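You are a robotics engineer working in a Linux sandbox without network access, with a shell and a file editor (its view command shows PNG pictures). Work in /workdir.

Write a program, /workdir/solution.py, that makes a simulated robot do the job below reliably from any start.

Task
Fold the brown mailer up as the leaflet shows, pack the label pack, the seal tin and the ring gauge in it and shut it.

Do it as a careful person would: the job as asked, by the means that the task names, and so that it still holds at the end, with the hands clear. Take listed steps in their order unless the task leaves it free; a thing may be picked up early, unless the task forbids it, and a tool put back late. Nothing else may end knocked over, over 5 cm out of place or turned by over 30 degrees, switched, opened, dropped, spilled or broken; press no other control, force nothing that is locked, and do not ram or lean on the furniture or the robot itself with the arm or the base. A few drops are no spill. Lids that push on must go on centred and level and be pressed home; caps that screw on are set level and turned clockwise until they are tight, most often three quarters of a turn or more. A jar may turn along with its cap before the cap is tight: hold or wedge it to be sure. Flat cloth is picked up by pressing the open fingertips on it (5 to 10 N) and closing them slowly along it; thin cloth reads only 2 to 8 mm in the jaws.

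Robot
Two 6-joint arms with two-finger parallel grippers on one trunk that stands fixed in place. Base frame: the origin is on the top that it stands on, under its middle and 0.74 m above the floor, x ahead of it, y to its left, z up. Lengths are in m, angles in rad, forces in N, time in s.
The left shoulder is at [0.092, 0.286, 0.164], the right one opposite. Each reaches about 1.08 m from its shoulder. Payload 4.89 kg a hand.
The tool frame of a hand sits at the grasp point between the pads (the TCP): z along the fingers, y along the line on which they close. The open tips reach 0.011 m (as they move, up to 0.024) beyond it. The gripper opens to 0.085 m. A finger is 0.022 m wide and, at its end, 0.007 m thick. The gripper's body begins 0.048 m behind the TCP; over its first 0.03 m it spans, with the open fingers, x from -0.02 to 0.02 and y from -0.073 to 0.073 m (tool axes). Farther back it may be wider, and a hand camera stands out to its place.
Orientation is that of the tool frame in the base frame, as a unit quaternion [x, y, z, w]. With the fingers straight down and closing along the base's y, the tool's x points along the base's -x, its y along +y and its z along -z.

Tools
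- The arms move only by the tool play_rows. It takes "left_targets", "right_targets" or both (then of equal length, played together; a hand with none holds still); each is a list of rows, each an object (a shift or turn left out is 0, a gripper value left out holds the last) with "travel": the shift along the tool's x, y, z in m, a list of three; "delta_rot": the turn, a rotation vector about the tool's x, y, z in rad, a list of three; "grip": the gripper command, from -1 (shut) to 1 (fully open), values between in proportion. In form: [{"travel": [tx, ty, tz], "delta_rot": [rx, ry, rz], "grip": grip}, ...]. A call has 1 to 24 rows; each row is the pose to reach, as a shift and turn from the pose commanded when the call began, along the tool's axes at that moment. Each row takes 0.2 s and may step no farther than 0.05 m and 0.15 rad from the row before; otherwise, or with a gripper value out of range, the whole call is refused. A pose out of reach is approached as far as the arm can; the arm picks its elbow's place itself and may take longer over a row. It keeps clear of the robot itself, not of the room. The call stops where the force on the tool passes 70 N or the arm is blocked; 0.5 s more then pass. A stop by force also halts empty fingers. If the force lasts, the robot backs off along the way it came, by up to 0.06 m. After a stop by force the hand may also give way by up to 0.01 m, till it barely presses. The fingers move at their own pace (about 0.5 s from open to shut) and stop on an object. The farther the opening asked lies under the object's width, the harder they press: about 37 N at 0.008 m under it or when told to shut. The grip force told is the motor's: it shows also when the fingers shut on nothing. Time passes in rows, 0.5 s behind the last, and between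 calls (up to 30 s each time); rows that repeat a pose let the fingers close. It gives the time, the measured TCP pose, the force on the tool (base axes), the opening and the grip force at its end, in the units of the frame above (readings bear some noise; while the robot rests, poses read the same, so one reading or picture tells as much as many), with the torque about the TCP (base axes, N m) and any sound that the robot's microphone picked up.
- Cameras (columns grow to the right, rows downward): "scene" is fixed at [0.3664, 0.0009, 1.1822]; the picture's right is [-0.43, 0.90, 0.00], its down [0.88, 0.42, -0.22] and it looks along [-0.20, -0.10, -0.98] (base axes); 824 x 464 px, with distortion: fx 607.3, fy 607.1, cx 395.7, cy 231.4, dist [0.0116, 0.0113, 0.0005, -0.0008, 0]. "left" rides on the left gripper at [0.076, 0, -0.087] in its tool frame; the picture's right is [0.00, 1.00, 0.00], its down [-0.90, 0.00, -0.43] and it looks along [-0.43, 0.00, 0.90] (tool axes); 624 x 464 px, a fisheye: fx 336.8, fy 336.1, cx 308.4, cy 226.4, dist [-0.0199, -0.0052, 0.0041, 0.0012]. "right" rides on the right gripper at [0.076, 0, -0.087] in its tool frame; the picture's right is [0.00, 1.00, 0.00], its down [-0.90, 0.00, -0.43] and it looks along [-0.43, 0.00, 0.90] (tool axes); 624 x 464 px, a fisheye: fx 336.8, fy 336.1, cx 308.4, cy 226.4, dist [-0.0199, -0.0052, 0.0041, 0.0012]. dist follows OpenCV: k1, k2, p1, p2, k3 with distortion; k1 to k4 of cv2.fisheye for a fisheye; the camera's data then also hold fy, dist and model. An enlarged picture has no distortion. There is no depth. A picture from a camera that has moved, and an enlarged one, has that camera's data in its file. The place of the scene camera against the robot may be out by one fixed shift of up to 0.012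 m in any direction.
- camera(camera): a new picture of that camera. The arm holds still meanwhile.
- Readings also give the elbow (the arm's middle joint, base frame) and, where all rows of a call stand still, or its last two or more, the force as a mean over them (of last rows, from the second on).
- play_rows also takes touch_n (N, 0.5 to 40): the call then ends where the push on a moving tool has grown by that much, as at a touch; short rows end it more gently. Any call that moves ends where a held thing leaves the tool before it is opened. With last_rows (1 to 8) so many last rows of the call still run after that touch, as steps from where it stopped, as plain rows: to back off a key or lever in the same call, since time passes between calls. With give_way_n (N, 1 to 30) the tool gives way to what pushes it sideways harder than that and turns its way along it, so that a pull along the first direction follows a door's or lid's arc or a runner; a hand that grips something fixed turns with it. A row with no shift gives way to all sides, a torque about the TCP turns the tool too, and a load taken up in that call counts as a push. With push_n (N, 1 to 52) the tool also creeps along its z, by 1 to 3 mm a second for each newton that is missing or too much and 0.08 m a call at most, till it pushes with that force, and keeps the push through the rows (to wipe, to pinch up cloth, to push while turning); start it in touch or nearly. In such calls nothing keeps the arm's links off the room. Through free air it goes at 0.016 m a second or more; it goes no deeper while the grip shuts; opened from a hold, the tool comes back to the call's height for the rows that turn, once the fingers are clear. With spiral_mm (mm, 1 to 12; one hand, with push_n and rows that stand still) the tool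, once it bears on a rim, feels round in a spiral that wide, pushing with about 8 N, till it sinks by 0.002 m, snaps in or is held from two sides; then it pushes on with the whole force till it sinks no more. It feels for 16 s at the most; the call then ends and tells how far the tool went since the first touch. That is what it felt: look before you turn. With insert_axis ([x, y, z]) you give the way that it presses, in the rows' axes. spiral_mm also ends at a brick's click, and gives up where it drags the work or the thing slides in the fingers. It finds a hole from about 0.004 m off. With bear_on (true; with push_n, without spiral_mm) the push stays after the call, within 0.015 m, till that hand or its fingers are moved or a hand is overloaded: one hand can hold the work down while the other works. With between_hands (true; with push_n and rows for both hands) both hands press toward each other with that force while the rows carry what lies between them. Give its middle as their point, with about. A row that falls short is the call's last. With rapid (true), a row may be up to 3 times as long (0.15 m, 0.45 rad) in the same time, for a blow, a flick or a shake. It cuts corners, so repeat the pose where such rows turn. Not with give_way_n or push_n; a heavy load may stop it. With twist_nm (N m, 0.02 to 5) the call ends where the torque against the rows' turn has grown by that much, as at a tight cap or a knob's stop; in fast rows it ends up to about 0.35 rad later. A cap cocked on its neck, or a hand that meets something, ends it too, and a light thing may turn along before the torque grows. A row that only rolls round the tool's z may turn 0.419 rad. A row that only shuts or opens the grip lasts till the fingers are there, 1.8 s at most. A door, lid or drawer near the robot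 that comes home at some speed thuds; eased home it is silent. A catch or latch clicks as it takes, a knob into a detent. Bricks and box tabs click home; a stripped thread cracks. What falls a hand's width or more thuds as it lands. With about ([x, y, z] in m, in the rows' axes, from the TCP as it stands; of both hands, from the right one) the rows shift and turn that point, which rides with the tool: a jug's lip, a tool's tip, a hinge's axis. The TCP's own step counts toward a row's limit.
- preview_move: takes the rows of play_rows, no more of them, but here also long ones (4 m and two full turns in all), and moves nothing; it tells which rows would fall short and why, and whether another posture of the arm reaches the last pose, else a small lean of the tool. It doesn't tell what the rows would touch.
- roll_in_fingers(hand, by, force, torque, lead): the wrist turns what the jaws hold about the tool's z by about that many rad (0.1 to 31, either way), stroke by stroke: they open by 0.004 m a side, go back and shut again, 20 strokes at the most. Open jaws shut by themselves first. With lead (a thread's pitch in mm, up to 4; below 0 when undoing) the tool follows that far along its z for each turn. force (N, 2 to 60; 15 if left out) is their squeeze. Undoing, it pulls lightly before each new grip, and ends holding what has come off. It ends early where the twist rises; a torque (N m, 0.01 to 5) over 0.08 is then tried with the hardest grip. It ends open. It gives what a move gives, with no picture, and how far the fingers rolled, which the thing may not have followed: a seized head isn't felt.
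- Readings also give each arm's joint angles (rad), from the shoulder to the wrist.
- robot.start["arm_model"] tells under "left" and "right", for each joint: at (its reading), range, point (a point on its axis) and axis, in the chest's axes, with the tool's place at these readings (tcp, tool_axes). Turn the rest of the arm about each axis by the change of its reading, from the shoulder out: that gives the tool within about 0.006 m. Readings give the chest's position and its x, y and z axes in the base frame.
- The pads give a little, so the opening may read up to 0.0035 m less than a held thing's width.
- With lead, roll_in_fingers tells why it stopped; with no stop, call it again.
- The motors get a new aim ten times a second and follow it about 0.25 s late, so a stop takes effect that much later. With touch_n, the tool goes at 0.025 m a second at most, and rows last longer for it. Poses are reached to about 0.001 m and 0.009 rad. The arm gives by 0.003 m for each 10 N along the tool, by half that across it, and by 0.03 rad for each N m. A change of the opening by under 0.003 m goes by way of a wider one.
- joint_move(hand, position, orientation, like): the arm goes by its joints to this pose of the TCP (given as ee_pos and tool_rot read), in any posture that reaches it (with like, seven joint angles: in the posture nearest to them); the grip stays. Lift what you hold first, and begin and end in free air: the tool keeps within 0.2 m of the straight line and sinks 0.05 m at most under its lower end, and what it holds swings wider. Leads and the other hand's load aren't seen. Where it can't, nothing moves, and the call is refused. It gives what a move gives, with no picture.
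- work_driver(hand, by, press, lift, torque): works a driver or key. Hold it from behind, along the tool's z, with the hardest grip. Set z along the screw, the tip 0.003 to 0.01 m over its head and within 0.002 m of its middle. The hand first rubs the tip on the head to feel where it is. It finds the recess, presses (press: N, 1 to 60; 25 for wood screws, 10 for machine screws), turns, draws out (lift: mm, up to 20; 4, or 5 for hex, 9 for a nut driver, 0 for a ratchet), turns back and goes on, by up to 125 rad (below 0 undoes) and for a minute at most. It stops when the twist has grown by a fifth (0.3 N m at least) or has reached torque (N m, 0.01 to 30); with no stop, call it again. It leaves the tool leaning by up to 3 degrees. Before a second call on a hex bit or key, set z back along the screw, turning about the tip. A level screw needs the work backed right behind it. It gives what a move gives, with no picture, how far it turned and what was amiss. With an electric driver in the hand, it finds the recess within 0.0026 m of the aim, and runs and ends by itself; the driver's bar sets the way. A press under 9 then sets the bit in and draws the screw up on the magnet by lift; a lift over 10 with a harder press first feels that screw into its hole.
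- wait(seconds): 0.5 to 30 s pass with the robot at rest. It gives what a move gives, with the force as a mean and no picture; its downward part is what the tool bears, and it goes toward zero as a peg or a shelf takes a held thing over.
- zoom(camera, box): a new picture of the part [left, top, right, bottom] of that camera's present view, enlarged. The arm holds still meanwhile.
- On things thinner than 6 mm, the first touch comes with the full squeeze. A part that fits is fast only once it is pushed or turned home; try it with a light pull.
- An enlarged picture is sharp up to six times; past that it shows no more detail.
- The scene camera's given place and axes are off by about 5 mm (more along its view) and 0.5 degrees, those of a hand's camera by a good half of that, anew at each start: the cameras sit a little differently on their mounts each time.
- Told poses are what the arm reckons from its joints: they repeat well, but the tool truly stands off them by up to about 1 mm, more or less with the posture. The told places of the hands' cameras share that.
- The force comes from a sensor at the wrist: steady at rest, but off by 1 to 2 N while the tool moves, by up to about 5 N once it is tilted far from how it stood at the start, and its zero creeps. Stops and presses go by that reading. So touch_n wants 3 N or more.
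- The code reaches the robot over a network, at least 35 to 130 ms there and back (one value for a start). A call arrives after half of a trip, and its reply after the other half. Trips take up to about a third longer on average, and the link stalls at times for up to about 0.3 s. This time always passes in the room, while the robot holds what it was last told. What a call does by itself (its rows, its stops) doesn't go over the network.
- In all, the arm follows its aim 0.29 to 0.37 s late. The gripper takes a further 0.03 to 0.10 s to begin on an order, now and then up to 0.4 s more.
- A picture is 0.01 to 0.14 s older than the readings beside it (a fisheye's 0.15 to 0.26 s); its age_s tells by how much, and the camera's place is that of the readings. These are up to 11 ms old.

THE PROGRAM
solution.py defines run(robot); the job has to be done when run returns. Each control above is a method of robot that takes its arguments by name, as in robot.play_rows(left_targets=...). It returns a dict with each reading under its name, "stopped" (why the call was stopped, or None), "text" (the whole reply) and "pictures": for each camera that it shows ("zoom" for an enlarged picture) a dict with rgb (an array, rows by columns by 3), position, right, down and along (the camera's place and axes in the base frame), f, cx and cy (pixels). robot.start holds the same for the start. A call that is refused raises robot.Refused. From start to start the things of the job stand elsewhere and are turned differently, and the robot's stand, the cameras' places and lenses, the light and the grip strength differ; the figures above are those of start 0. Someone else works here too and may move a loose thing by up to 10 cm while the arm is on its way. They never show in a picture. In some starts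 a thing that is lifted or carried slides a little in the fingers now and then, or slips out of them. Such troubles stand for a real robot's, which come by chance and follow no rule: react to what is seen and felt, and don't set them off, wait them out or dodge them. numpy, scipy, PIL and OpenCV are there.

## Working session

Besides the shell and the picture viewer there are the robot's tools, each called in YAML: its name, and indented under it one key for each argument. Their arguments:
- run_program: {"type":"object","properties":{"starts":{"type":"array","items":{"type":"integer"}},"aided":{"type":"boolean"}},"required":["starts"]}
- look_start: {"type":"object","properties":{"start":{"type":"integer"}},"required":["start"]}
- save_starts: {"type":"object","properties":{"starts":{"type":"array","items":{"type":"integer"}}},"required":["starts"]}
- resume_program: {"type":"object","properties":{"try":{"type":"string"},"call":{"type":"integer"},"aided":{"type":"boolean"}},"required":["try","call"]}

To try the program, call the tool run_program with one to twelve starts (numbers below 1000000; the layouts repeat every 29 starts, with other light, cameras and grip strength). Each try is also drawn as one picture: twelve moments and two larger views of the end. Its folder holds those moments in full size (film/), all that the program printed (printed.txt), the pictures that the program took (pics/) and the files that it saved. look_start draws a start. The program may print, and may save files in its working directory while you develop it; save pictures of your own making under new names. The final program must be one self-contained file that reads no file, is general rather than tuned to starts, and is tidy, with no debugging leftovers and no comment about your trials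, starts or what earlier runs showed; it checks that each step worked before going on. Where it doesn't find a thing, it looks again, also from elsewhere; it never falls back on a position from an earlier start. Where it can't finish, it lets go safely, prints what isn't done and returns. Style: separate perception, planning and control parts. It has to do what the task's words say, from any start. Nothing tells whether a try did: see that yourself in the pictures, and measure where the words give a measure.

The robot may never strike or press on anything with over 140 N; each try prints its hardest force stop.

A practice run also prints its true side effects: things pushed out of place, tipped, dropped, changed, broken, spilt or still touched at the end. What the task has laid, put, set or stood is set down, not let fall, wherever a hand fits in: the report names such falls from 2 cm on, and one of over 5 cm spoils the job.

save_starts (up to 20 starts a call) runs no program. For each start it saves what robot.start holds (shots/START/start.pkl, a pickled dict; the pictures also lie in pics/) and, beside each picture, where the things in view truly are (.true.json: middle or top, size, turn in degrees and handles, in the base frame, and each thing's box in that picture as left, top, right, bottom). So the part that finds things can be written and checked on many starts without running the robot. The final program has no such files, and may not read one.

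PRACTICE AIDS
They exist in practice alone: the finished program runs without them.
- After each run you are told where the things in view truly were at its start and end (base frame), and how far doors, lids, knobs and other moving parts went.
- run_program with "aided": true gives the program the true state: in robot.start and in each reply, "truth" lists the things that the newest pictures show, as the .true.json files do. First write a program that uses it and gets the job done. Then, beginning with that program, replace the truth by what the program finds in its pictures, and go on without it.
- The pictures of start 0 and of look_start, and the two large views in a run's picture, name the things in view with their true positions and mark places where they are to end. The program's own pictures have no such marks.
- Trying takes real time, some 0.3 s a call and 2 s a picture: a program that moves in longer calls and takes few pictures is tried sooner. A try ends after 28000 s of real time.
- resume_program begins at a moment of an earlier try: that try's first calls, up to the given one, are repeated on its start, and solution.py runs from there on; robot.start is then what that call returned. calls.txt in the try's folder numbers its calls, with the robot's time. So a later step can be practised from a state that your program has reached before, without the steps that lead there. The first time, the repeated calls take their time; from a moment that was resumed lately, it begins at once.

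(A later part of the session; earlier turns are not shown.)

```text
                                                                                                                                                                                                                                                                                                                                                                                                                                                                                                                                                                                                                                                                                                                                                                                                                                                                                                                                                                                                                                                                                                                                                                                                                                                                                                                                                                                                                                                                                                                                                                                                                                                                                                                                                                                                                                                                                                                                                                            
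MB 213 cpu 61
BRIEF 3:ftfwx4 5:mtlpax2 7:ftbwx3 last 7 sliding the mailer

start 78: the program ran to its end; ended at 1285 s after 520 calls; force stops 0; side effects: none; picture: runs/053_start78/film.png
truly, at the start (base frame, m): brown mailer middle [0.07, -0.179, 0.002], turned 112.0 degrees; label pack middle [0.152, -0.615, 0.008], turned -109.0 degrees; brown mailer inside top [0.067, -0.181, 0.003], turned 112.0 degrees; seal tin middle [0.058, 0.228, 0.008], turned 30.0 degrees; ring gauge middle [0.063, 0.136, 0.008], turned 57.0 degrees; brown mailer left inner wall middle [0.144, -0.365, 0.002], turned to 0.0 degrees (shut 90.0, open 0.0); brown mailer front wall middle [0.154, -0.146, 0.002], turned to -0.0 degrees (shut 90.0, open 0.0)
truly, at the end (base frame, m): brown mailer right wall top middle [0.233, 0.089, 0.069], turned to 80.8 degrees (shut 90.0, open 0.0); brown mailer right outer wall middle [0.233, 0.093, 0.035], turned to 89.7 degrees (shut 90.0, open 0.0); brown mailer right lid wing middle [0.232, 0.08, 0.041], turned to 91.6 degrees (shut 90.0, open 0.0); brown mailer right inner wall middle [0.233, 0.085, 0.037], turned to 98.5 degrees (shut 90.0, open 0.0); brown mailer lid middle [0.232, -0.001, 0.066], turned to 91.2 degrees (shut 90.0, open 0.0); brown mailer left wall top middle [0.231, -0.091, 0.069], turned to 80.5 degrees (shut 90.0, open 0.0); brown mailer front wall middle [0.289, -0.002, 0.035], turned to 88.9 degrees (shut 90.0, open 0.0); brown mailer tuck flap middle [0.286, -0.002, 0.034], turned to 88.4 degrees (shut 90.0, open 0.0); brown mailer left lid wing middle [0.229, -0.082, 0.041], turned to 92.2 degrees (shut 90.0, open 0.0); brown mailer left outer wall middle [0.231, -0.094, 0.035], turned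 to 89.7 degrees (shut 90.0, open 0.0); brown mailer left inner wall middle [0.231, -0.087, 0.037], turned to 98.8 degrees (shut 90.0, open 0.0); brown mailer back wall middle [0.176, 0.0, 0.035], turned to 91.1 degrees (shut 90.0, open 0.0)
truly, parts that move: brown mailer left inner wall turns from 90 (shut) to 0 (open) degrees: 0 at the start, 0 to 110.3 on the way, 98.8 at the end; brown mailer front wall turns from 90 (shut) to 0 (open) degrees: -0 at the start, -0 to 141.4 on the way, 88.9 at the end; brown mailer left front ear turns from 90 (shut) to 0 (open) degrees: -0 at the start, -10.3 to 157.1 on the way, 89.5 at the end; brown mailer left wall top turns from 90 (shut) to 0 (open) degrees: 0 at the start, -1 to 93.3 on the way, 80.5 at the end; brown mailer left outer wall turns from 90 (shut) to 0 (open) degrees: -0 at the start, -0.8 to 90.4 on the way, 89.7 at the end; brown mailer right front ear turns from 90 (shut) to 0 (open) degrees: -0 at the start, -10.3 to 160.5 on the way, 89.9 at the end; brown mailer right outer wall turns from 90 (shut) to 0 (open) degrees: -0 at the start, -0.1 to 90.4 on the way, 89.7 at the end; brown mailer right wall top turns from 90 (shut) to 0 (open) degrees: 0 at the start, -1 to 91.7 on the way, 80.8 at the end
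92
501 1228s astride F [-1,2,25] [-3,-2,3] lid=2 tf=75
502 1233s 36 F [0,1,25] [-1,-1,5] lid=31 tf=90
  # 503 play_rows stopped in row 9 (right hand): the held thing left the tool; the commanded pose is now the measured one
505 1238s swung F [1,3,25] [0,-2,4] lid=47 tf=123
506 1240s entered F [1,2,25] [-1,0,3] lid=65 tf=114
507 1244s home F [1,2,25] [0,0,6] lid=91 tf=88
  see track [ 0.  -0.2] -0.3 0.96 lid 80/91 tf 94/88
  see sees_shut True
520 1285s after F [-2,-1,0] [0,2,1] 
The mailer is folded, packed and shut.
                                                                                                                                                                                                                                                                                                                                                                                                                                                                                                                                                                                                                                                                                                                                                                                                                                                                                                                                                                                                                                                                                                                                                                                                                                                                                                                                                                                                                                                                                                                                                                                                                                                                                                                                                                                                                                                                                                                                                     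                       
MB 208 cpu 235
BRIEF 3:ftbwx3 9:ftrbex3 13:ftlbex3 last 25 shutting the lid

start 49: the program ran to its end; ended at 1275 s after 525 calls; force stops 0; side effects: none; picture: runs/053_start49/film.png
truly, at the start (base frame, m): brown mailer middle [0.07, -0.179, 0.002], turned 112.0 degrees; label pack middle [0.152, -0.615, 0.008], turned -109.0 degrees; brown mailer inside top [0.067, -0.181, 0.003], turned 112.0 degrees; seal tin middle [0.058, 0.228, 0.008], turned 30.0 degrees; ring gauge middle [0.063, 0.136, 0.008], turned 57.0 degrees; brown mailer front wall middle [0.154, -0.146, 0.002], turned to -0.0 degrees (shut 90.0, open 0.0); brown mailer left inner wall middle [0.144, -0.365, 0.002], turned to 0.0 degrees (shut 90.0, open 0.0); brown mailer left front ear middle [0.195, -0.253, 0.002], turned to -0.0 degrees (shut 90.0, open 0.0); brown mailer right front ear middle [0.11, -0.04, 0.002], turned to -0.0 degrees (shut 90.0, open 0.0); brown mailer left wall top middle [0.131, -0.332, 0.002], turned to 0.0 degrees (shut 90.0, open 0.0)
truly, at the end (base frame, m): brown mailer middle [0.231, -0.001, 0.002], turned 88.0 degrees; brown mailer right wall top middle [0.233, 0.09, 0.069], turned to 80.4 degrees (shut 90.0, open 0.0); brown mailer right outer wall middle [0.233, 0.093, 0.035], turned to 89.7 degrees (shut 90.0, open 0.0); brown mailer right lid wing middle [0.232, 0.08, 0.041], turned to 92.7 degrees (shut 90.0, open 0.0); brown mailer right inner wall middle [0.233, 0.086, 0.037], turned to 98.9 degrees (shut 90.0, open 0.0); brown mailer lid middle [0.23, -0.001, 0.066], turned to 91.3 degrees (shut 90.0, open 0.0); brown mailer left wall top middle [0.228, -0.091, 0.069], turned to 79.7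 degrees (shut 90.0, open 0.0); brown mailer front wall middle [0.288, -0.002, 0.035], turned to 89.1 degrees (shut 90.0, open 0.0); brown mailer tuck flap middle [0.285, -0.002, 0.034], turned to 88.4 degrees (shut 90.0, open 0.0); brown mailer left lid wing middle [0.227, -0.082, 0.041], turned to 91.2 degrees (shut 90.0, open 0.0); brown mailer left outer wall middle [0.228, -0.094, 0.035], turned to 89.7 degrees (shut 90.0, open 0.0); brown mailer left inner wall middle [0.228, -0.087, 0.037], turned to 99.6 degrees (shut 90.0, open 0.0); brown mailer back wall middle [0.175, 0.001, 0.035], turned to 91.1 degrees (shut 90.0, open 0.0)
truly, parts that move: brown mailer front wall turns from 90 (shut) to 0 (open) degrees: -0 at the start, -0 to 142.9 on the way, 89.1 at the end; brown mailer left inner wall turns from 90 (shut) to 0 (open) degrees: 0 at the start, 0 to 110.2 on the way, 99.6 at the end; brown mailer left front ear turns from 90 (shut) to 0 (open) degrees: -0 at the start, -13.5 to 155.2 on the way, 89.5 at the end; brown mailer right front ear turns from 90 (shut) to 0 (open) degrees: -0 at the start, -13.5 to 155.6 on the way, 89.7 at the end; brown mailer left wall top turns from 90 (shut) to 0 (open) degrees: 0 at the start, -1 to 92.4 on the way, 79.7 at the end; brown mailer left outer wall turns from 90 (shut) to 0 (open) degrees: -0 at the start, -0.9 to 90.4 on the way, 89.7 at the end; brown mailer right outer wall turns from 90 (shut) to 0 (open) degrees: -0 at the start, -0.1 to 90.4 on the way, 89.7 at the end; brown mailer back wall turns from 90 (shut) to 0 (open) degrees: -0 at the start, -0 to 141.5 on the way, 91.1 at the end
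0.5] 0.3 0.93 tf 59/60 lid -1/0
498 1195s after F [-1,1,-2] [-1,0,-1] tf=60
== 25 shutting the lid 498
507 1220s astride F [-1,3,25] [0,0,0] lid=2 tf=75
508 1224s 36 F [-1,2,25] [0,1,2] lid=31 tf=90
509 1227s swung F [-1,2,25] [-1,-3,3] lid=47 tf=126
510 1229s entered F [-1,2,25] [-4,-2,3] lid=64 tf=114
511 1232s home F [-2,2,24] [-1,1,2] lid=91 tf=88 box [-1 -2  2] -1 0
  see track [0.6 0.8] 0.0 0.96 lid 81/91 tf 93/88
  see sees_shut True
525 1275s after F [-1,1,-1] [-2,0,-1] 
The mailer is folded, packed and shut.
                                                                                                                                                                                                                                                                                                                                                                                                                                                                                                                                                                                                                                                                                                                                                                                                                                                                                                                                                                                                                                                                                                                                                                                                                                                                                                                                                                                                                                                                                                                                                                                                                                                                                                                                                                                                                                                                                                                                                     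                       
MB 213 cpu 247
BRIEF 3:ftbwx3 9:ftrbex3 13:ftlbex3 last 25 shutting the lid

start 138: the program ran to its end; ended at 1134 s after 456 calls; force stops 0; side effects: none; picture: runs/053_start138/film.png
truly, at the start (base frame, m): brown mailer middle [0.194, -0.115, 0.002], turned 106.0 degrees; label pack middle [0.197, -0.435, 0.008], turned -141.0 degrees; brown mailer inside top [0.19, -0.116, 0.003], turned 106.0 degrees; seal tin middle [0.206, 0.215, 0.008], turned 26.0 degrees; ring gauge middle [0.026, 0.229, 0.008], turned -94.0 degrees
truly, at the end (base frame, m): brown mailer middle [0.331, -0.001, 0.002], turned 88.0 degrees; brown mailer right wall top middle [0.334, 0.089, 0.069], turned to 81.1 degrees (shut 90.0, open 0.0); brown mailer right outer wall middle [0.334, 0.093, 0.035], turned to 89.7 degrees (shut 90.0, open 0.0); brown mailer right lid wing middle [0.332, 0.08, 0.041], turned to 93.0 degrees (shut 90.0, open 0.0); brown mailer right inner wall middle [0.334, 0.086, 0.037], turned to 98.2 degrees (shut 90.0, open 0.0); brown mailer lid middle [0.331, -0.001, 0.066], turned to 91.3 degrees (shut 90.0, open 0.0); brown mailer front wall middle [0.388, -0.002, 0.035], turned to 89.2 degrees (shut 90.0, open 0.0); brown mailer tuck flap middle [0.385, -0.002, 0.034], turned to 88.4 degrees (shut 90.0, open 0.0); brown mailer left wall top middle [0.328, -0.091, 0.069], turned to 80.9 degrees (shut 90.0, open 0.0); brown mailer left lid wing middle [0.327, -0.082, 0.041], turned to 92.0 degrees (shut 90.0, open 0.0); brown mailer left outer wall middle [0.328, -0.094, 0.035], turned to 89.7 degrees (shut 90.0, open 0.0); brown mailer left inner wall middle [0.329, -0.087, 0.037], turned to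 98.4 degrees (shut 90.0, open 0.0)
truly, parts that move: brown mailer left inner wall turns from 90 (shut) to 0 (open) degrees: 0 at the start, 0 to 110.4 on the way, 98.4 at the end; brown mailer left wall top turns from 90 (shut) to 0 (open) degrees: 0 at the start, -0.8 to 91.6 on the way, 80.9 at the end; brown mailer left front ear turns from 90 (shut) to 0 (open) degrees: -0 at the start, -11.9 to 156.5 on the way, 89.5 at the end; brown mailer left outer wall turns from 90 (shut) to 0 (open) degrees: -0 at the start, -0 to 90.4 on the way, 89.7 at the end; brown mailer left back ear turns from 90 (shut) to 0 (open) degrees: 0 at the start, -10.9 to 155.9 on the way, 89.5 at the end; brown mailer front wall turns from 90 (shut) to 0 (open) degrees: 0 at the start, 0 to 142.1 on the way, 89.2 at the end; brown mailer right front ear turns from 90 (shut) to 0 (open) degrees: -0 at the start, -11.9 to 156.6 on the way, 89.6 at the end; brown mailer right outer wall turns from 90 (shut) to 0 (open) degrees: -0 at the start, -0.2 to 90.4 on the way, 89.7 at the end
=103
  see track [-0.8  0. ] -0.3 0.96 tf 61/61 lid 0/0
430 1060s after F [-1,-1,0] [-1,-1,-2] bw=88 tf=61
== 20 shutting the lid 430
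438 1081s astride F [1,2,27] [0,1,1] lid=2 tf=74
439 1085s 36 F [1,0,26] [-1,1,3] lid=32 tf=90
440 1088s swung F [1,1,27] [1,-4,2] lid=48 tf=126
441 1090s entered F [1,0,26] [-2,-1,2] lid=64 tf=117
442 1093s home F [1,0,26] [0,0,1] fw=89 lid=91 tf=88
  see track [-0.  -0.5] -0.2 0.89 lid 81/91 tf 91/88
  see sees_shut True
456 1134s after F [-1,-2,1] [-1,-1,-2] bw=91
The mailer is folded, packed and shut.
                                                                                                                                                                                                                                                                                                                                                                                                                                                                                                                                                                                                                                                                                                                                                                                                                                                                                                                                                                                                                                                                                                                                                                                                                                                                                                                                                                                                                                                                                                                                                                                                                                                                                                                                                                                                                                                                                                                                                                            
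MB 207 cpu 89
BRIEF 12:ftrowx2 last 20 shutting the lid

start 82: the program ran to its end; ended at 1073 s after 448 calls; force stops 0; side effects: none; picture: runs/053_start82/film.png
truly, at the start (base frame, m): brown mailer middle [0.171, 0.26, 0.002], turned 85.0 degrees; label pack middle [0.111, -0.127, 0.008], turned -70.0 degrees; brown mailer inside top [0.167, 0.261, 0.003], turned 85.0 degrees; seal tin middle [0.157, 0.612, 0.008], turned -169.0 degrees; ring gauge middle [0.299, 0.478, 0.008], turned -73.0 degrees; brown mailer left front ear middle [0.251, 0.139, 0.002], turned to -0.0 degrees (shut 90.0, open 0.0); brown mailer front wall middle [0.261, 0.253, 0.002], turned to 0.0 degrees (shut 90.0, open 0.0)
truly, at the end (base frame, m): brown mailer middle [0.328, -0.021, 0.002], turned 89.0 degrees; brown mailer right wall top middle [0.329, 0.069, 0.069], turned to 80.4 degrees (shut 90.0, open 0.0); brown mailer right outer wall middle [0.329, 0.072, 0.035], turned to 89.7 degrees (shut 90.0, open 0.0); brown mailer right inner wall middle [0.329, 0.065, 0.037], turned to 98.9 degrees (shut 90.0, open 0.0); brown mailer lid middle [0.327, -0.021, 0.066], turned to 91.2 degrees (shut 90.0, open 0.0); brown mailer left wall top middle [0.327, -0.111, 0.069], turned to 80.9 degrees (shut 90.0, open 0.0); brown mailer front wall middle [0.385, -0.022, 0.035], turned to 88.9 degrees (shut 90.0, open 0.0); brown mailer tuck flap middle [0.382, -0.022, 0.034], turned to 88.4 degrees (shut 90.0, open 0.0); brown mailer left front ear middle [0.359, -0.112, 0.034], turned to 89.5 degrees (shut 90.0, open 0.0); brown mailer left lid wing middle [0.326, -0.103, 0.041], turned to 90.2 degrees (shut 90.0, open 0.0); brown mailer left outer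 wall middle [0.327, -0.115, 0.035], turned to 89.7 degrees (shut 90.0, open 0.0); brown mailer left inner wall middle [0.327, -0.108, 0.037], turned to 98.5 degrees (shut 90.0, open 0.0); brown mailer back wall middle [0.272, -0.021, 0.035], turned to 91.1 degrees (shut 90.0, open 0.0)
truly, parts that move: brown mailer left front ear turns from 90 (shut) to 0 (open) degrees: -0 at the start, -14.3 to 156.9 on the way, 89.5 at the end; brown mailer front wall turns from 90 (shut) to 0 (open) degrees: 0 at the start, 0 to 143.3 on the way, 88.9 at the end; brown mailer right front ear turns from 90 (shut) to 0 (open) degrees: -0 at the start, -14.3 to 156.1 on the way, 89.7 at the end; brown mailer right outer wall turns from 90 (shut) to 0 (open) degrees: -0 at the start, -0 to 90.4 on the way, 89.7 at the end; brown mailer right wall top turns from 90 (shut) to 0 (open) degrees: 0 at the start, -0.8 to 92.6 on the way, 80.4 at the end; brown mailer right inner wall turns from 90 (shut) to 0 (open) degrees: 0 at the start, 0 to 104.6 on the way, 98.9 at the end; brown mailer right back ear turns from 90 (shut) to 0 (open) degrees: 0 at the start, -12.1 to 156.7 on the way, 89.7 at the end; brown mailer back wall turns from 90 (shut) to 0 (open) degrees: -0 at the start, -0 to 141.9 on the way, 91.1 at the end
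] [-2,-1,4] lid=0 tf=103
  see track [-0.1  0.9] 0.1 0.97 tf 60/60 lid -1/0
420 992s after F [0,-1,-1] [2,-2,2] tf=60
== 20 shutting the lid 420
429 1017s astride F [1,2,23] [1,-2,3] tf=76
430 1022s 36 F [2,2,24] [-1,-1,3] lid=32 tf=90
431 1024s swung F [1,2,24] [2,-4,4] lid=47 tf=124
432 1027s entered F [1,2,23] [0,0,3] lid=65 tf=116
433 1030s home F [1,2,23] [2,0,4] lid=91 tf=88 box [ 0 -2  2] -1 0
  see track [-0.2  0.4] -0.0 0.96 lid 81/91 tf 92/88
  see sees_shut True
448 1073s after F [0,0,-1] [2,-1,3] 
The mailer is folded, packed and shut.
                                                                                                                                                                                                                                                                                                                                                                                                                                                                                                                                                                                                                                                                                                                                                                                                                                                                                                                                                                                                                                                                                                                                                                                                                                                                                                                                                                                                                                                                                                                                                                                                                                                                                                                                                                                                                                                                                                                      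                                                      
MB 212 cpu 71
BRIEF last 20 shutting the lid

start 97: the program ran to its end; ended at 1051 s after 438 calls; force stops 0; side effects: none; picture: runs/053_start97/film.png
truly, at the start (base frame, m): brown mailer middle [0.171, -0.048, 0.002], turned 113.0 degrees; label pack middle [0.216, -0.361, 0.008], turned 118.0 degrees; brown mailer inside top [0.168, -0.049, 0.003], turned 113.0 degrees; seal tin middle [0.217, 0.239, 0.008], turned -147.0 degrees; ring gauge middle [0.293, 0.354, 0.008], turned -163.0 degrees; brown mailer left front ear middle [0.298, -0.119, 0.002], turned to -0.0 degrees (shut 90.0, open 0.0); brown mailer left inner wall middle [0.25, -0.232, 0.002], turned to 0.0 degrees (shut 90.0, open 0.0); brown mailer left wall top middle [0.236, -0.198, 0.002], turned to 0.0 degrees (shut 90.0, open 0.0); brown mailer left outer wall middle [0.221, -0.165, 0.002], turned to -0.0 degrees (shut 90.0, open 0.0); brown mailer front wall middle [0.254, -0.013, 0.002], turned to 0.0 degrees (shut 90.0, open 0.0)
truly, at the end (base frame, m): brown mailer right wall top middle [0.339, 0.088, 0.069], turned to 81.1 degrees (shut 90.0, open 0.0); brown mailer right outer wall middle [0.339, 0.092, 0.035], turned to 89.7 degrees (shut 90.0, open 0.0); brown mailer right inner wall middle [0.339, 0.085, 0.037], turned to 98.2 degrees (shut 90.0, open 0.0); brown mailer lid middle [0.336, -0.002, 0.066], turned to 91.3 degrees (shut 90.0, open 0.0); brown mailer front wall middle [0.393, -0.004, 0.035], turned to 89.2 degrees (shut 90.0, open 0.0); brown mailer tuck flap middle [0.39, -0.004, 0.034], turned to 88.4 degrees (shut 90.0, open 0.0); brown mailer left wall top middle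 [0.332, -0.092, 0.069], turned to 80.8 degrees (shut 90.0, open 0.0); brown mailer left lid wing middle [0.331, -0.083, 0.041], turned to 91.5 degrees (shut 90.0, open 0.0); brown mailer left outer wall middle [0.332, -0.095, 0.035], turned to 89.7 degrees (shut 90.0, open 0.0); brown mailer left inner wall middle [0.333, -0.088, 0.037], turned to 98.5 degrees (shut 90.0, open 0.0); brown mailer back wall middle [0.28, 0.0, 0.035], turned to 91.1 degrees (shut 90.0, open 0.0)
truly, parts that move: brown mailer left front ear turns from 90 (shut) to 0 (open) degrees: -0 at the start, -10.5 to 155.4 on the way, 89.5 at the end; brown mailer left inner wall turns from 90 (shut) to 0 (open) degrees: 0 at the start, 0 to 110.3 on the way, 98.5 at the end; brown mailer left wall top turns from 90 (shut) to 0 (open) degrees: 0 at the start, -0.9 to 91.9 on the way, 80.8 at the end; brown mailer left outer wall turns from 90 (shut) to 0 (open) degrees: -0 at the start, -0 to 90.4 on the way, 89.7 at the end; brown mailer front wall turns from 90 (shut) to 0 (open) degrees: 0 at the start, 0 to 141.5 on the way, 89.2 at the end; brown mailer right front ear turns from 90 (shut) to 0 (open) degrees: -0 at the start, -10.5 to 156.5 on the way, 89.6 at the end; brown mailer right outer wall turns from 90 (shut) to 0 (open) degrees: -0 at the start, -0.2 to 90.4 on the way, 89.7 at the end; brown mailer back wall turns from 90 (shut) to 0 (open) degrees: -0 at the start, -0 to 141.1 on the way, 91.1 at the end
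e track [-0.3 -0.3] -0.5 0.96 tf 61/61 lid -2/0
412 978s after F [-4,1,-2] [-3,1,2] tf=61
== 20 shutting the lid 412
420 999s astride F [-1,3,23] [0,1,3] lid=2 tf=73 box [ 0 -1  2] 0 1
421 1003s 36 F [-1,1,22] [-1,2,5] lid=32 tf=91 box [ 0 -1  2] 0 1
422 1005s swung F [-2,3,23] [-2,-2,5] lid=49 tf=125
423 1008s entered F [-1,2,22] [-2,1,5] lid=65 tf=116
424 1011s home F [-1,1,22] [-1,2,6] lid=91 tf=88
  see track [0.9 0.2] -0.7 0.91 lid 80/91 tf 92/88
  see sees_shut True
438 1051s after F [-2,1,-1] [-4,1,1] 
The mailer is folded, packed and shut.
                                                                                                                                                                                                                                                                                                                                                                                                                                                                                                                                                                                                                                                                                                                                                                                                                                                                                                                                                                                                                                                                                                                                                                                                                                                                                                                                                                                                                                                                                                                                                                                                                                                                                                                                                                                                                                                                                                                      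                                                      
MB 212 cpu 78
BRIEF last 20 shutting the lid

start 61: the program ran to its end; ended at 1000 s after 432 calls; force stops 0; side effects: none; picture: runs/053_start61/film.png
truly, at the start (base frame, m): brown mailer middle [0.247, 0.05, 0.002], turned 108.0 degrees; brown mailer inside top [0.244, 0.049, 0.003], turned 108.0 degrees; ring gauge middle [0.232, 0.312, 0.008], turned -70.0 degrees; brown mailer left front ear middle [0.367, -0.032, 0.002], turned to -0.0 degrees (shut 90.0, open 0.0); brown mailer front wall middle [0.333, 0.078, 0.002], turned to 0.0 degrees (shut 90.0, open 0.0); brown mailer left inner wall middle [0.309, -0.14, 0.002], turned to 0.0 degrees (shut 90.0, open 0.0); brown mailer left wall top middle [0.298, -0.105, 0.002], turned to 0.0 degrees (shut 90.0, open 0.0); brown mailer left outer wall middle [0.286, -0.07, 0.002], turned to 0.0 degrees (shut 90.0, open 0.0)
truly, at the end (base frame, m): brown mailer middle [0.331, -0.002, 0.002], turned 88.0 degrees; brown mailer right wall top middle [0.334, 0.088, 0.069], turned to 81.6 degrees (shut 90.0, open 0.0); brown mailer right outer wall middle [0.334, 0.092, 0.035], turned to 89.7 degrees (shut 90.0, open 0.0); brown mailer right inner wall middle [0.334, 0.085, 0.037], turned to 97.8 degrees (shut 90.0, open 0.0); brown mailer lid middle [0.331, -0.002, 0.066], turned to 91.2 degrees (shut 90.0, open 0.0); brown mailer front wall middle [0.388, -0.003, 0.035], turned to 89.0 degrees (shut 90.0, open 0.0); brown mailer tuck flap middle [0.385, -0.003, 0.034], turned to 88.4 degrees (shut 90.0, open 0.0); brown mailer left wall top middle [0.329, -0.092, 0.069], turned to 80.5 degrees (shut 90.0, open 0.0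); brown mailer left lid wing middle [0.328, -0.083, 0.041], turned to 92.0 degrees (shut 90.0, open 0.0); brown mailer left outer wall middle [0.329, -0.095, 0.035], turned to 89.7 degrees (shut 90.0, open 0.0); brown mailer left inner wall middle [0.329, -0.088, 0.037], turned to 98.8 degrees (shut 90.0, open 0.0); brown mailer back wall middle [0.276, 0.0, 0.035], turned to 91.1 degrees (shut 90.0, open 0.0)
truly, parts that move: brown mailer left front ear turns from 90 (shut) to 0 (open) degrees: -0 at the start, -12.4 to 156.9 on the way, 89.5 at the end; brown mailer front wall turns from 90 (shut) to 0 (open) degrees: 0 at the start, 0 to 142.4 on the way, 89 at the end; brown mailer left inner wall turns from 90 (shut) to 0 (open) degrees: 0 at the start, 0 to 111 on the way, 98.8 at the end; brown mailer left wall top turns from 90 (shut) to 0 (open) degrees: 0 at the start, -0.8 to 92.5 on the way, 80.5 at the end; brown mailer left outer wall turns from 90 (shut) to 0 (open) degrees: 0 at the start, 0 to 90.4 on the way, 89.7 at the end; brown mailer right front ear turns from 90 (shut) to 0 (open) degrees: -0 at the start, -12.4 to 156.5 on the way, 89.8 at the end; brown mailer right inner wall turns from 90 (shut) to 0 (open) degrees: 0 at the start, 0 to 110.2 on the way, 97.8 at the end; brown mailer right wall top turns from 90 (shut) to 0 (open) degrees: 0 at the start, -1 to 92.3 on the way, 81.6 at the end
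1,2] lid=2 tf=73 box [ 1 -2  2] 0 0
413 950s 36 F [3,5,27] [0,-1,3] lid=32 tf=91 box [ 1 -2  2] 0 0
  # 414 play_rows stopped in row 9 (right hand): the held thing left the tool; the commanded pose is now the measured one
416 955s swung F [3,1,29] [-1,-2,3] lid=46 tf=123 box [ 1 -2  2] 0 0
417 957s entered F [4,1,29] [1,-1,4] lid=65 tf=116
418 960s home F [4,3,29] [1,-1,3] lid=91 tf=88 box [ 1 -2  2] 0 0
  see track [0.1 0.5] -0.5 0.94 lid 81/91 tf 92/88
  see sees_shut True
432 1000s after F [2,5,3] [2,1,1] 
The mailer is folded, packed and shut.
                                                                                                                                                                                                                                                                                                                                                                                                                                                                                                                                                                                                                                                                                                                                                                                                                                                                                                                                                                                                                                                                                                                                                                                                                                                                                                                                                                                                                                                                                                                                                                                                                                                                                                                                                                                                                                                                                                                      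                                                      
MB 211 cpu 73
BRIEF last 20 shutting the lid

start 58: the program ran to its end; ended at 1028 s after 413 calls; force stops 0; side effects: none; picture: runs/053_start58/film.png
truly, at the start (base frame, m): brown mailer middle [0.198, -0.028, 0.002], turned 64.0 degrees; label pack middle [0.263, -0.337, 0.008], turned -101.0 degrees; brown mailer inside top [0.194, -0.026, 0.003], turned 64.0 degrees; seal tin middle [0.245, 0.311, 0.008], turned -179.0 degrees; ring gauge middle [0.006, 0.213, 0.008], turned 114.0 degrees; brown mailer right inner wall middle [0.286, 0.151, 0.002], turned to 0.0 degrees (shut 90.0, open 0.0); brown mailer right wall top middle [0.27, 0.119, 0.002], turned to 0.0 degrees (shut 90.0, open 0.0); brown mailer right front ear middle [0.328, 0.036, 0.002], turned to -0.0 degrees (shut 90.0, open 0.0); brown mailer right outer wall middle [0.254, 0.086, 0.002], turned to -0.0 degrees (shut 90.0, open 0.0)
truly, at the end (base frame, m): brown mailer middle [0.33, -0.001, 0.002], turned 88.0 degrees; brown mailer right wall top middle [0.332, 0.089, 0.069], turned to 80.7 degrees (shut 90.0, open 0.0); brown mailer right outer wall middle [0.332, 0.093, 0.035], turned to 89.7 degrees (shut 90.0, open 0.0); brown mailer right lid wing middle [0.331, 0.08, 0.041], turned to 92.4 degrees (shut 90.0, open 0.0); brown mailer right inner wall middle [0.332, 0.086, 0.037], turned to 98.6 degrees (shut 90.0, open 0.0); brown mailer lid middle [0.329, -0.001, 0.066], turned to 91.2 degrees (shut 90.0, open 0.0); brown mailer front wall middle [0.387, -0.003, 0.035], turned to 88.9 degrees (shut 90.0, open 0.0); brown mailer tuck flap middle [0.384, -0.002, 0.034], turned to 88.4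 degrees (shut 90.0, open 0.0); brown mailer left wall top middle [0.327, -0.091, 0.069], turned to 80.1 degrees (shut 90.0, open 0.0); brown mailer left lid wing middle [0.326, -0.082, 0.041], turned to 92.0 degrees (shut 90.0, open 0.0); brown mailer back wall middle [0.274, 0.001, 0.035], turned to 91.1 degrees (shut 90.0, open 0.0); brown mailer left outer wall middle [0.327, -0.094, 0.035], turned to 89.7 degrees (shut 90.0, open 0.0); brown mailer left inner wall middle [0.327, -0.087, 0.037], turned to 99.2 degrees (shut 90.0, open 0.0)
truly, parts that move: brown mailer right inner wall turns from 90 (shut) to 0 (open) degrees: 0 at the start, 0 to 110.3 on the way, 98.6 at the end; brown mailer right wall top turns from 90 (shut) to 0 (open) degrees: 0 at the start, -0.9 to 92.6 on the way, 80.7 at the end; brown mailer right front ear turns from 90 (shut) to 0 (open) degrees: -0 at the start, -12.7 to 156.8 on the way, 89.8 at the end; brown mailer right outer wall turns from 90 (shut) to 0 (open) degrees: -0 at the start, -0.3 to 90.4 on the way, 89.7 at the end; brown mailer left front ear turns from 90 (shut) to 0 (open) degrees: -0 at the start, -12.7 to 157.1 on the way, 89.5 at the end; brown mailer front wall turns from 90 (shut) to 0 (open) degrees: 0 at the start, 0 to 142.5 on the way, 88.9 at the end; brown mailer right back ear turns from 90 (shut) to 0 (open) degrees: 0 at the start, -8.1 to 157.3 on the way, 89.9 at the end; brown mailer back wall turns from 90 (shut) to 0 (open) degrees: -0 at the start, -0 to 140.1 on the way, 91.1 at the end
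# 393 play_rows stopped in row 9 (right hand): the held thing left the tool; the commanded pose is now the measured one
  # 395 play_rows stopped in row 1 (right hand): the held thing left the tool; the commanded pose is now the measured one
397 979s swung F [1,5,28] [-1,0,3] lid=46 tf=123
398 981s entered F [1,4,28] [-2,2,5] lid=64 tf=117
399 984s home F [1,4,28] [1,1,4] lid=91 tf=88 box [-1 -2  2] 0 0
  see track [0.6 0.8] -0.5 0.90 lid 81/91 tf 92/88
  see sees_shut True
413 1028s after F [-2,4,1] [0,4,2] 
The mailer is folded, packed and shut.
                                                                                                                                                                                                                                                                                                                                                                                                                                                                                                                                                                                                                                                                                                                                                                                                                                                                                                                                                                                                                                                                                                                                                                                                                                                                                                                                                                                                                                                                                                                                                                                                                                                                                                                                                                                                                                                                                                                      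                                                      
MB 207 cpu 72
BRIEF last 19 shutting the lid

start 44: the program ran to its end; ended at 1060 s after 438 calls; force stops 0; side effects: none; picture: runs/053_start44/film.png
truly, at the start (base frame, m): brown mailer middle [0.229, 0.024, 0.002], turned 101.0 degrees; label pack middle [0.126, -0.266, 0.008], turned -155.0 degrees; brown mailer inside top [0.225, 0.023, 0.003], turned 101.0 degrees; seal tin middle [0.172, 0.361, 0.008], turned -163.0 degrees; ring gauge middle [0.019, 0.226, 0.008], turned -32.0 degrees; brown mailer left front ear middle [0.339, -0.071, 0.002], turned to -0.0 degrees (shut 90.0, open 0.0); brown mailer front wall middle [0.317, 0.042, 0.002], turned to 0.0 degrees (shut 90.0, open 0.0); brown mailer left outer wall middle [0.254, -0.101, 0.002], turned to -0.0 degrees (shut 90.0, open 0.0); brown mailer left wall top middle [0.261, -0.137, 0.002], turned to 0.0 degrees (shut 90.0, open 0.0); brown mailer left inner wall middle [0.269, -0.172, 0.002], turned to 0.0 degrees (shut 90.0, open 0.0); brown mailer right front ear middle [0.293, 0.154, 0.002], turned to -0.0 degrees (shut 90.0, open 0.0)
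truly, at the end (base frame, m): brown mailer middle [0.334, 0.0, 0.002], turned 89.0 degrees; brown mailer right wall top middle [0.335, 0.09, 0.069], turned to 80.9 degrees (shut 90.0, open 0.0); brown mailer right outer wall middle [0.335, 0.093, 0.035], turned to 89.7 degrees (shut 90.0, open 0.0); brown mailer right inner wall middle [0.335, 0.086, 0.037], turned to 98.4 degrees (shut 90.0, open 0.0); brown mailer lid middle [0.334, 0.0, 0.066], turned to 91.2 degrees (shut 90.0, open 0.0); brown mailer front wall middle [0.392, -0.001, 0.035], turned to 88.2 degrees (shut 90.0, open 0.0); brown mailer tuck flap middle [0.388, -0.001, 0.034], turned to 88.4 degrees (shut 90.0, open 0.0); brown mailer left wall top middle [0.333, -0.09, 0.069], turned to 81.1 degrees (shut 90.0, open 0.0); brown mailer left lid wing middle [0.332, -0.081, 0.041], turned to 91.9 degrees (shut 90.0, open 0.0); brown mailer left outer wall middle [0.333, -0.094, 0.035], turned to 89.7 degrees (shut 90.0, open 0.0); brown mailer left inner wall middle [0.333, -0.087, 0.037], turned to 98.2 degrees (shut 90.0, open 0.0); brown mailer back wall middle [0.278, 0.0, 0.035], turned to 91.1 degrees (shut 90.0, open 0.0)
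truly, parts that move: brown mailer left front ear turns from 90 (shut) to 0 (open) degrees: -0 at the start, -10 to 157.7 on the way, 89.5 at the end; brown mailer front wall turns from 90 (shut) to 0 (open) degrees: 0 at the start, 0 to 141.2 on the way, 88.2 at the end; brown mailer left outer wall turns from 90 (shut) to 0 (open) degrees: -0 at the start, -0 to 90.4 on the way, 89.7 at the end; brown mailer left wall top turns from 90 (shut) to 0 (open) degrees: 0 at the start, -0.8 to 91.6 on the way, 81.1 at the end; brown mailer left inner wall turns from 90 (shut) to 0 (open) degrees: 0 at the start, 0 to 110.6 on the way, 98.2 at the end; brown mailer right front ear turns from 90 (shut) to 0 (open) degrees: -0 at the start, -10 to 157.2 on the way, 89.8 at the end; brown mailer right inner wall turns from 90 (shut) to 0 (open) degrees: 0 at the start, 0 to 106.4 on the way, 98.4 at the end; brown mailer right wall top turns from 90 (shut) to 0 (open) degrees: 0 at the start, -1 to 92.4 on the way, 80.9 at the end
== 19 shutting the lid 408
417 999s astride F [1,3,24] [-3,0,3] lid=2 tf=75
418 1004s 36 F [0,3,24] [-2,1,4] lid=32 tf=92
  # 419 play_rows stopped in row 9 (right hand): the held thing left the tool; the commanded pose is now the measured one
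421 1009s swung F [3,2,23] [-1,-3,4] lid=47 tf=125
422 1011s entered F [3,2,22] [-1,1,2] lid=64 tf=116
423 1014s home F [3,2,23] [-2,1,4] lid=91 tf=88
  see track [-0.8  0.7] -0.1 0.94 lid 80/91 tf 93/88
  see sees_shut True
438 1060s after F [0,1,2] [-3,0,0] 
The mailer is folded, packed and shut.
                                                                                                                                                                                                                                                                                                                                                                                                                                                                                                                                                                                                                                                                                                                                                                                                                                                                                                                                                                                                                                                                                                                                                                                                                                                                                                                                                                                                                                                                                                                                                                                                                                                                                                                                                                                                                                                                                                                                                                            
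MB 211 cpu 72
BRIEF 13:ptlpx2 last 19 shutting the lid

start 56: the program ran to its end; ended at 1037 s after 430 calls; force stops 0; side effects: none; picture: runs/053_start56/film.png
truly, at the start (base frame, m): brown mailer middle [0.238, -0.062, 0.002], turned 64.0 degrees; label pack middle [0.257, -0.312, 0.008], turned 154.0 degrees; brown mailer inside top [0.235, -0.06, 0.003], turned 64.0 degrees; seal tin middle [0.176, 0.236, 0.008], turned 81.0 degrees; ring gauge middle [0.025, 0.187, 0.008], turned 172.0 degrees; brown mailer right inner wall middle [0.327, 0.118, 0.002], turned to 0.0 degrees (shut 90.0, open 0.0); brown mailer right front ear middle [0.368, 0.002, 0.002], turned to -0.0 degrees (shut 90.0, open 0.0); brown mailer right wall top middle [0.31, 0.085, 0.002], turned to 0.0 degrees (shut 90.0, open 0.0); brown mailer right outer wall middle [0.294, 0.052, 0.002], turned to -0.0 degrees (shut 90.0, open 0.0); brown mailer front wall middle [0.319, -0.101, 0.002], turned to 0.0 degrees (shut 90.0, open 0.0); brown mailer right back ear middle [0.209, 0.081, 0.002], turned to 0.0 degrees (shut 90.0, open 0.0)
truly, at the end (base frame, m): brown mailer middle [0.333, -0.001, 0.002], turned 88.0 degrees; brown mailer right wall top middle [0.336, 0.089, 0.069], turned to 80.7 degrees (shut 90.0, open 0.0); brown mailer right outer wall middle [0.336, 0.092, 0.035], turned to 89.7 degrees (shut 90.0, open 0.0); brown mailer right inner wall middle [0.336, 0.085, 0.037], turned to 98.6 degrees (shut 90.0, open 0.0); brown mailer lid middle [0.332, -0.001, 0.066], turned to 91.2 degrees (shut 90.0, open 0.0); brown mailer front wall middle [0.39, -0.004, 0.035], turned to 88.8 degrees (shut 90.0, open 0.0); brown mailer tuck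 flap middle [0.387, -0.004, 0.034], turned to 88.4 degrees (shut 90.0, open 0.0); brown mailer left wall top middle [0.329, -0.092, 0.069], turned to 81.0 degrees (shut 90.0, open 0.0); brown mailer left lid wing middle [0.328, -0.082, 0.041], turned to 92.5 degrees (shut 90.0, open 0.0); brown mailer left outer wall middle [0.329, -0.095, 0.035], turned to 89.7 degrees (shut 90.0, open 0.0); brown mailer back wall middle [0.277, 0.001, 0.035], turned to 91.1 degrees (shut 90.0, open 0.0); brown mailer left inner wall middle [0.329, -0.088, 0.037], turned to 98.3 degrees (shut 90.0, open 0.0)
truly, parts that move: brown mailer right inner wall turns from 90 (shut) to 0 (open) degrees: 0 at the start, 0 to 110 on the way, 98.6 at the end; brown mailer right front ear turns from 90 (shut) to 0 (open) degrees: -0 at the start, -11.7 to 157.8 on the way, 89.9 at the end; brown mailer right wall top turns from 90 (shut) to 0 (open) degrees: 0 at the start, -1.2 to 91.8 on the way, 80.7 at the end; brown mailer right outer wall turns from 90 (shut) to 0 (open) degrees: -0 at the start, -0.2 to 90.4 on the way, 89.7 at the end; brown mailer front wall turns from 90 (shut) to 0 (open) degrees: 0 at the start, 0 to 142 on the way, 88.8 at the end; brown mailer right back ear turns from 90 (shut) to 0 (open) degrees: 0 at the start, -10.8 to 157.2 on the way, 89.9 at the end; brown mailer left front ear turns from 90 (shut) to 0 (open) degrees: -0 at the start, -11.7 to 157.5 on the way, 89.5 at the end; brown mailer left inner wall turns from 90 (shut) to 0 (open) degrees: 0 at the start, 0 to 111.3 on the way, 98.3 at the end
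0,1] tf=60
== 20 shutting the lid 401
410 979s astride F [0,0,25] [1,-1,1] lid=2 tf=75
411 983s 36 F [0,0,24] [0,1,2] lid=33 tf=90
  # 412 play_rows stopped in row 9 (right hand): the held thing left the tool; the commanded pose is now the measured one
414 988s swung F [-1,-1,27] [0,-2,4] lid=47 tf=121
415 990s entered F [0,-1,28] [-1,0,4] lid=65 tf=114
416 993s home F [0,-1,27] [1,-1,4] lid=91 tf=88
  see track [-0.7 -0.2] -0.9 0.90 lid 81/91 tf 90/88
  see sees_shut True
430 1037s after F [-2,-3,1] [1,0,0] 
The mailer is folded, packed and shut.
                                                                                                                                                                                                                                                                                                                                                                                                                                                                                                                                                                                                                                                                                                                                                                                                                                                                                                                                                                                                                                                                                                                                                                                                                                                                                                                                                                                                                                                                                                                                                                                                                                                                                                                                                                                                                                                                                                                      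                                                      
MB 227 cpu 70
BRIEF last 20 shutting the lid

start 96: the program ran to its end; ended at 1048 s after 431 calls; force stops 0; side effects: none; picture: runs/053_start96/film.png
truly, at the start (base frame, m): brown mailer middle [0.288, -0.131, 0.002], turned 99.0 degrees; label pack middle [0.243, -0.578, 0.008], turned -124.0 degrees; brown mailer inside top [0.284, -0.131, 0.003], turned 99.0 degrees; seal tin middle [0.103, 0.082, 0.008], turned 6.0 degrees; ring gauge middle [0.196, 0.18, 0.008], turned 178.0 degrees; brown mailer front wall middle [0.376, -0.117, 0.002], turned to 0.0 degrees (shut 90.0, open 0.0); brown mailer right front ear middle [0.358, -0.003, 0.002], turned to -0.0 degrees (shut 90.0, open 0.0); brown mailer left inner wall middle [0.319, -0.328, 0.002], turned to 0.0 degrees (shut 90.0, open 0.0); brown mailer left front ear middle [0.393, -0.231, 0.002], turned to -0.0 degrees (shut 90.0, open 0.0); brown mailer left wall top middle [0.313, -0.292, 0.002], turned to 0.0 degrees (shut 90.0, open 0.0); brown mailer right outer wall middle [0.268, -0.005, 0.002], turned to -0.0 degrees (shut 90.0, open 0.0); brown mailer right wall top middle [0.263, 0.031, 0.002], turned to 0.0 degrees (shut 90.0, open 0.0); brown mailer left outer wall middle [0.307, -0.256, 0.002], turned to -0.0 degrees (shut 90.0, open 0.0); brown mailer right inner wall middle [0.257, 0.067, 0.002], turned to 0.0 degrees (shut 90.0, open 0.0); brown mailer left back ear middle [0.218, -0.258, 0.002], turned to 0.0 degrees (shut 90.0, open 0.0); brown mailer back wall middle [0.199, -0.144, 0.002], turned to -0.0 degrees (shut 90.0, open 0.0)
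truly, at the end (base frame, m): brown mailer middle [0.351, 0.0, 0.002], turned 88.0 degrees; brown mailer right wall top middle [0.354, 0.09, 0.069], turned to 80.6 degrees (shut 90.0, open 0.0); brown mailer right outer wall middle [0.354, 0.093, 0.035], turned to 89.7 degrees (shut 90.0, open 0.0); brown mailer right inner wall middle [0.354, 0.086, 0.037], turned to 98.7 degrees (shut 90.0, open 0.0); brown mailer lid middle [0.351, 0.0, 0.066], turned to 91.2 degrees (shut 90.0, open 0.0); brown mailer left wall top middle [0.348, -0.09, 0.069], turned to 80.8 degrees (shut 90.0, open 0.0); brown mailer front wall middle [0.408, -0.002, 0.035], turned to 88.8 degrees (shut 90.0, open 0.0); brown mailer tuck flap middle [0.405, -0.002, 0.034], turned to 88.4 degrees (shut 90.0, open 0.0); brown mailer left lid wing middle [0.347, -0.081, 0.041], turned to 91.6 degrees (shut 90.0, open 0.0); brown mailer left outer wall middle [0.348, -0.094, 0.035], turned to 89.7 degrees (shut 90.0, open 0.0); brown mailer left inner wall middle [0.349, -0.086, 0.037], turned to 98.5 degrees (shut 90.0, open 0.0); brown mailer back wall middle [0.295, 0.002, 0.035], turned to 91.1 degrees (shut 90.0, open 0.0)
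truly, parts that move: brown mailer front wall turns from 90 (shut) to 0 (open) degrees: 0 at the start, 0 to 141.8 on the way, 88.8 at the end; brown mailer right front ear turns from 90 (shut) to 0 (open) degrees: -0 at the start, -11.1 to 156.9 on the way, 89.9 at the end; brown mailer left inner wall turns from 90 (shut) to 0 (open) degrees: 0 at the start, 0 to 110.9 on the way, 98.5 at the end; brown mailer left front ear turns from 90 (shut) to 0 (open) degrees: -0 at the start, -11.1 to 156.4 on the way, 89.5 at the end; brown mailer left wall top turns from 90 (shut) to 0 (open) degrees: 0 at the start, -0.8 to 92.2 on the way, 80.8 at the end; brown mailer right outer wall turns from 90 (shut) to 0 (open) degrees: -0 at the start, -0 to 90.4 on the way, 89.7 at the end; brown mailer right wall top turns from 90 (shut) to 0 (open) degrees: 0 at the start, -1 to 93.2 on the way, 80.6 at the end; brown mailer left outer wall turns from 90 (shut) to 0 (open) degrees: -0 at the start, -0 to 90.4 on the way, 89.7 at the end
,0,1] tf=60
== 19 shutting the lid 401
410 989s astride F [0,3,27] [1,-1,3] lid=2 tf=76
411 993s 36 F [0,2,26] [0,0,5] lid=32 tf=88
  # 412 play_rows stopped in row 9 (right hand): the held thing left the tool; the commanded pose is now the measured one
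414 998s swung F [3,1,27] [-2,-3,4] lid=47 tf=121
415 1000s entered F [3,1,27] [-3,0,4] lid=65 tf=114
416 1003s home F [3,0,27] [0,0,4] lid=91 tf=88
  see track [-0.   0.2] -0.3 0.96 lid 81/91 tf 92/88
  see sees_shut True
431 1048s after F [-1,-3,2] [0,-1,1] 
The mailer is folded, packed and shut.
                                                                                                                                                                                                                                                                                                                                                                                                                                                                                                                                                                                                                                                                                                                                                                                                                                                                                                                                                                                                                                                                                                                                                                                                                                                                                                                                                                                                                                                                                                                                                                                                                                                                                                                                                                                                                                                                                                                                                                            
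MB 231 cpu 64
BRIEF last 19 shutting the lid
```

```bash
cd /workdir; cut -c1-200 runs/053_start72/printed.txt | grep -v '^ *$' | head -120
```

```text
  see find_table_edge 444 True (-640.0, 740.0)
  see find_mailer [-0.3 -2.2] 0.6 0.73 cpu 4
  see calibrate [0.2 0.4] 0.2 0.97
  see find_things lp [1.  0.2 0. ] 0 st [ 1.8 -2.6  0. ]  rg [0.2 2.2 0. ]  cpu 7
28 51s places [247.   0.] F [1,-1,0] [0,-2,2] 
== 0 folding the front wall 28
folding the front wall: the card has no room
  see track [0.2 0.3] 0.2 0.96 fw 1/0
folding the front wall: the card has no room
  see track [0.2 0.3] 0.2 0.97 fw 1/0
36 64s station [190.  60.] -95 left F [1,-1,0] [1,-1,3] 
36 64s route [190.  60. -95.] F [1,-1,0] [1,-1,3] 
== 1 sliding the mailer 36
40 75s pressed F [-3,-3,16] [1,-1,2] 
  # 41 play_rows stopped in row 4 (left hand): the force on the tool passed its limit at 70 N (the readings are from after the stop); the commanded pose is now the measured one
sliding the mailer: the left hand was stopped: stopped in row 4 (left hand): the force on the tool passed its limit at 70 N (the readings are from after the stop); the commanded pose is now the measur
  see track [0.4 0.5] 0.2 0.96
53 96s pressed F [1,-1,0] [5,-1,16] 
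54 99s dragged F [0,-1,0] [0,-5,9]  box [ 6 29  2] 1 0
  # 55 play_rows stopped in row 3 (right hand): the held thing left the tool; the commanded pose is now the measured one
  see track [-0.   0.6] 0.4 0.96
62 109s after F [0,-1,0] [0,-1,3] 
  see track [-0.1  0.4] 0.0 0.96
71 128s table 0.3 F [0,-1,4] [6,-6,27] 
74 133s edge 5.7 F [-2,-13,3] [5,0,25] 
75 135s start F [-4,-11,1] [5,1,24] fw=27 box [-1  3  2] 0 0
76 136s drop F [0,0,0] [5,1,24] fw=7 box [-1  3  2] 0 0
77 138s edge 5.7 F [1,-11,2] [4,2,24]  box [-1  3  2] 0 0
78 140s lifted F [-1,-7,4] [4,2,24] fw=55 box [-1  3  2] -1 0
  see track [0.1 1.1] 0.2 0.96 fw 61/63
87 163s after F [1,-1,0] [1,-2,2] fw=63
== 2 folding the back wall 87
folding the back wall: the card has no room
  see track [0.2 1.1] 0.2 0.96 bw -1/0 fw 61/63
folding the back wall: the card has no room
  see track [0.1 1.1] 0.2 0.96 bw -1/0 fw 61/63
95 169s station [210.  60.] -30 right F [1,-1,0] [1,-1,2] 
95 169s route [210. 120. -60.] [210.  60. -30.] F [1,-1,0] [1,-1,2] 
== 3 moving the label pack aside 95
  see locate lp [2.  0.3 0. ] 1
100 188s grip left 52.0 F [0,0,-1] [1,-2,3] 
106 199s felt F [-1,-1,3] [1,-1,2] 
  see locate lp [0.5 0.9 0. ] 0
  see track [0.2 1. ] 0.2 0.96
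115 212s after F [0,-1,0] [1,-2,3] 
== 4 moving the ring gauge aside 115
  see locate rg [-1.3  0.6  0. ] 
120 224s grip right 52.8 F [0,-1,0] [1,0,0] 
126 234s felt F [0,-1,0] [1,-1,2] 
  see locate rg [0. 0. 0.] 
  see track [0.3 0.9] 0.2 0.96
135 247s after F [0,-1,0] [1,-1,2] 
== 5 sliding the mailer 135
sliding the mailer: the right hand has no room at the front wall
  see track [0.3 0.9] 0.2 0.96
144 263s slid F [0,0,-1] [0,-2,2] fw=61
  # 146 play_rows left hand out of reach, approached as far as the arm can: row 2 (row 2: the arm would meet the robot's body; short by 0.007 m and 0.0 rad)
sliding the mailer: the left arm fell short of its way
  # 148 play_rows left hand out of reach, approached as far as the arm can: row 1 (row 1: the arm would meet the robot's body; short by 0.008 m and 0.0 rad)
  see track [ 0.7 -0.2] 0.1 0.96
159 290s slid F [-1,-1,0] [1,1,0] fw=62
  see track [0.5 0.2] 0.5 0.97
166 299s after F [-1,-1,0] [-1,-2,2] 
== 6 sliding the mailer 166
170 308s slid F [-1,-1,0] [-1,-1,1] 
  see track [0.4 0.2] -0.1 0.96
178 319s after F [-1,0,0] [-1,-1,2] 
182 326s slid F [-1,0,0] [-2,-1,3] 
188 344s tipped 2.9 F [-6,1,26] [-2,-4,3] fw=42 bw=65 box [ 0 32 53] 0 65
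  # 191 play_rows left hand out of reach, approached as far as the arm can: row 5 (row 5: the arm would meet the robot's body; short by 0.015 m and 0.0 rad)
folding the back wall: the left arm fell short of its way
  see track [ 0.5 -8.9] -0.0 0.49 bw 0/31 fw 61/51
  see track [ 0.3 -7.9] 0.3 0.60 fw 9/51 bw -0/31 lid 1/0 tf -1/-0 lfe 2/0 lbe 1/0 llw 0/1 low 3/1 rfe 12/0 rbe 3/0 rlw 6/0 row 1/0 cpu 16
212 382s after F [-1,0,0] [-1,-2,2] fw=51 bw=31 box [ 0  8 32] 0 32
Giving up: the mailer is not seen lying on the table as it should. Not done: fold the mailer up; pack the label pack; pack the seal tin; pack the ring gauge; shut the mailer
MB 219 cpu 57
BRIEF 1:stmx2 1:ftfwx3 5:stmx3 6:ftbwx3 last 6 sliding the mailer
```

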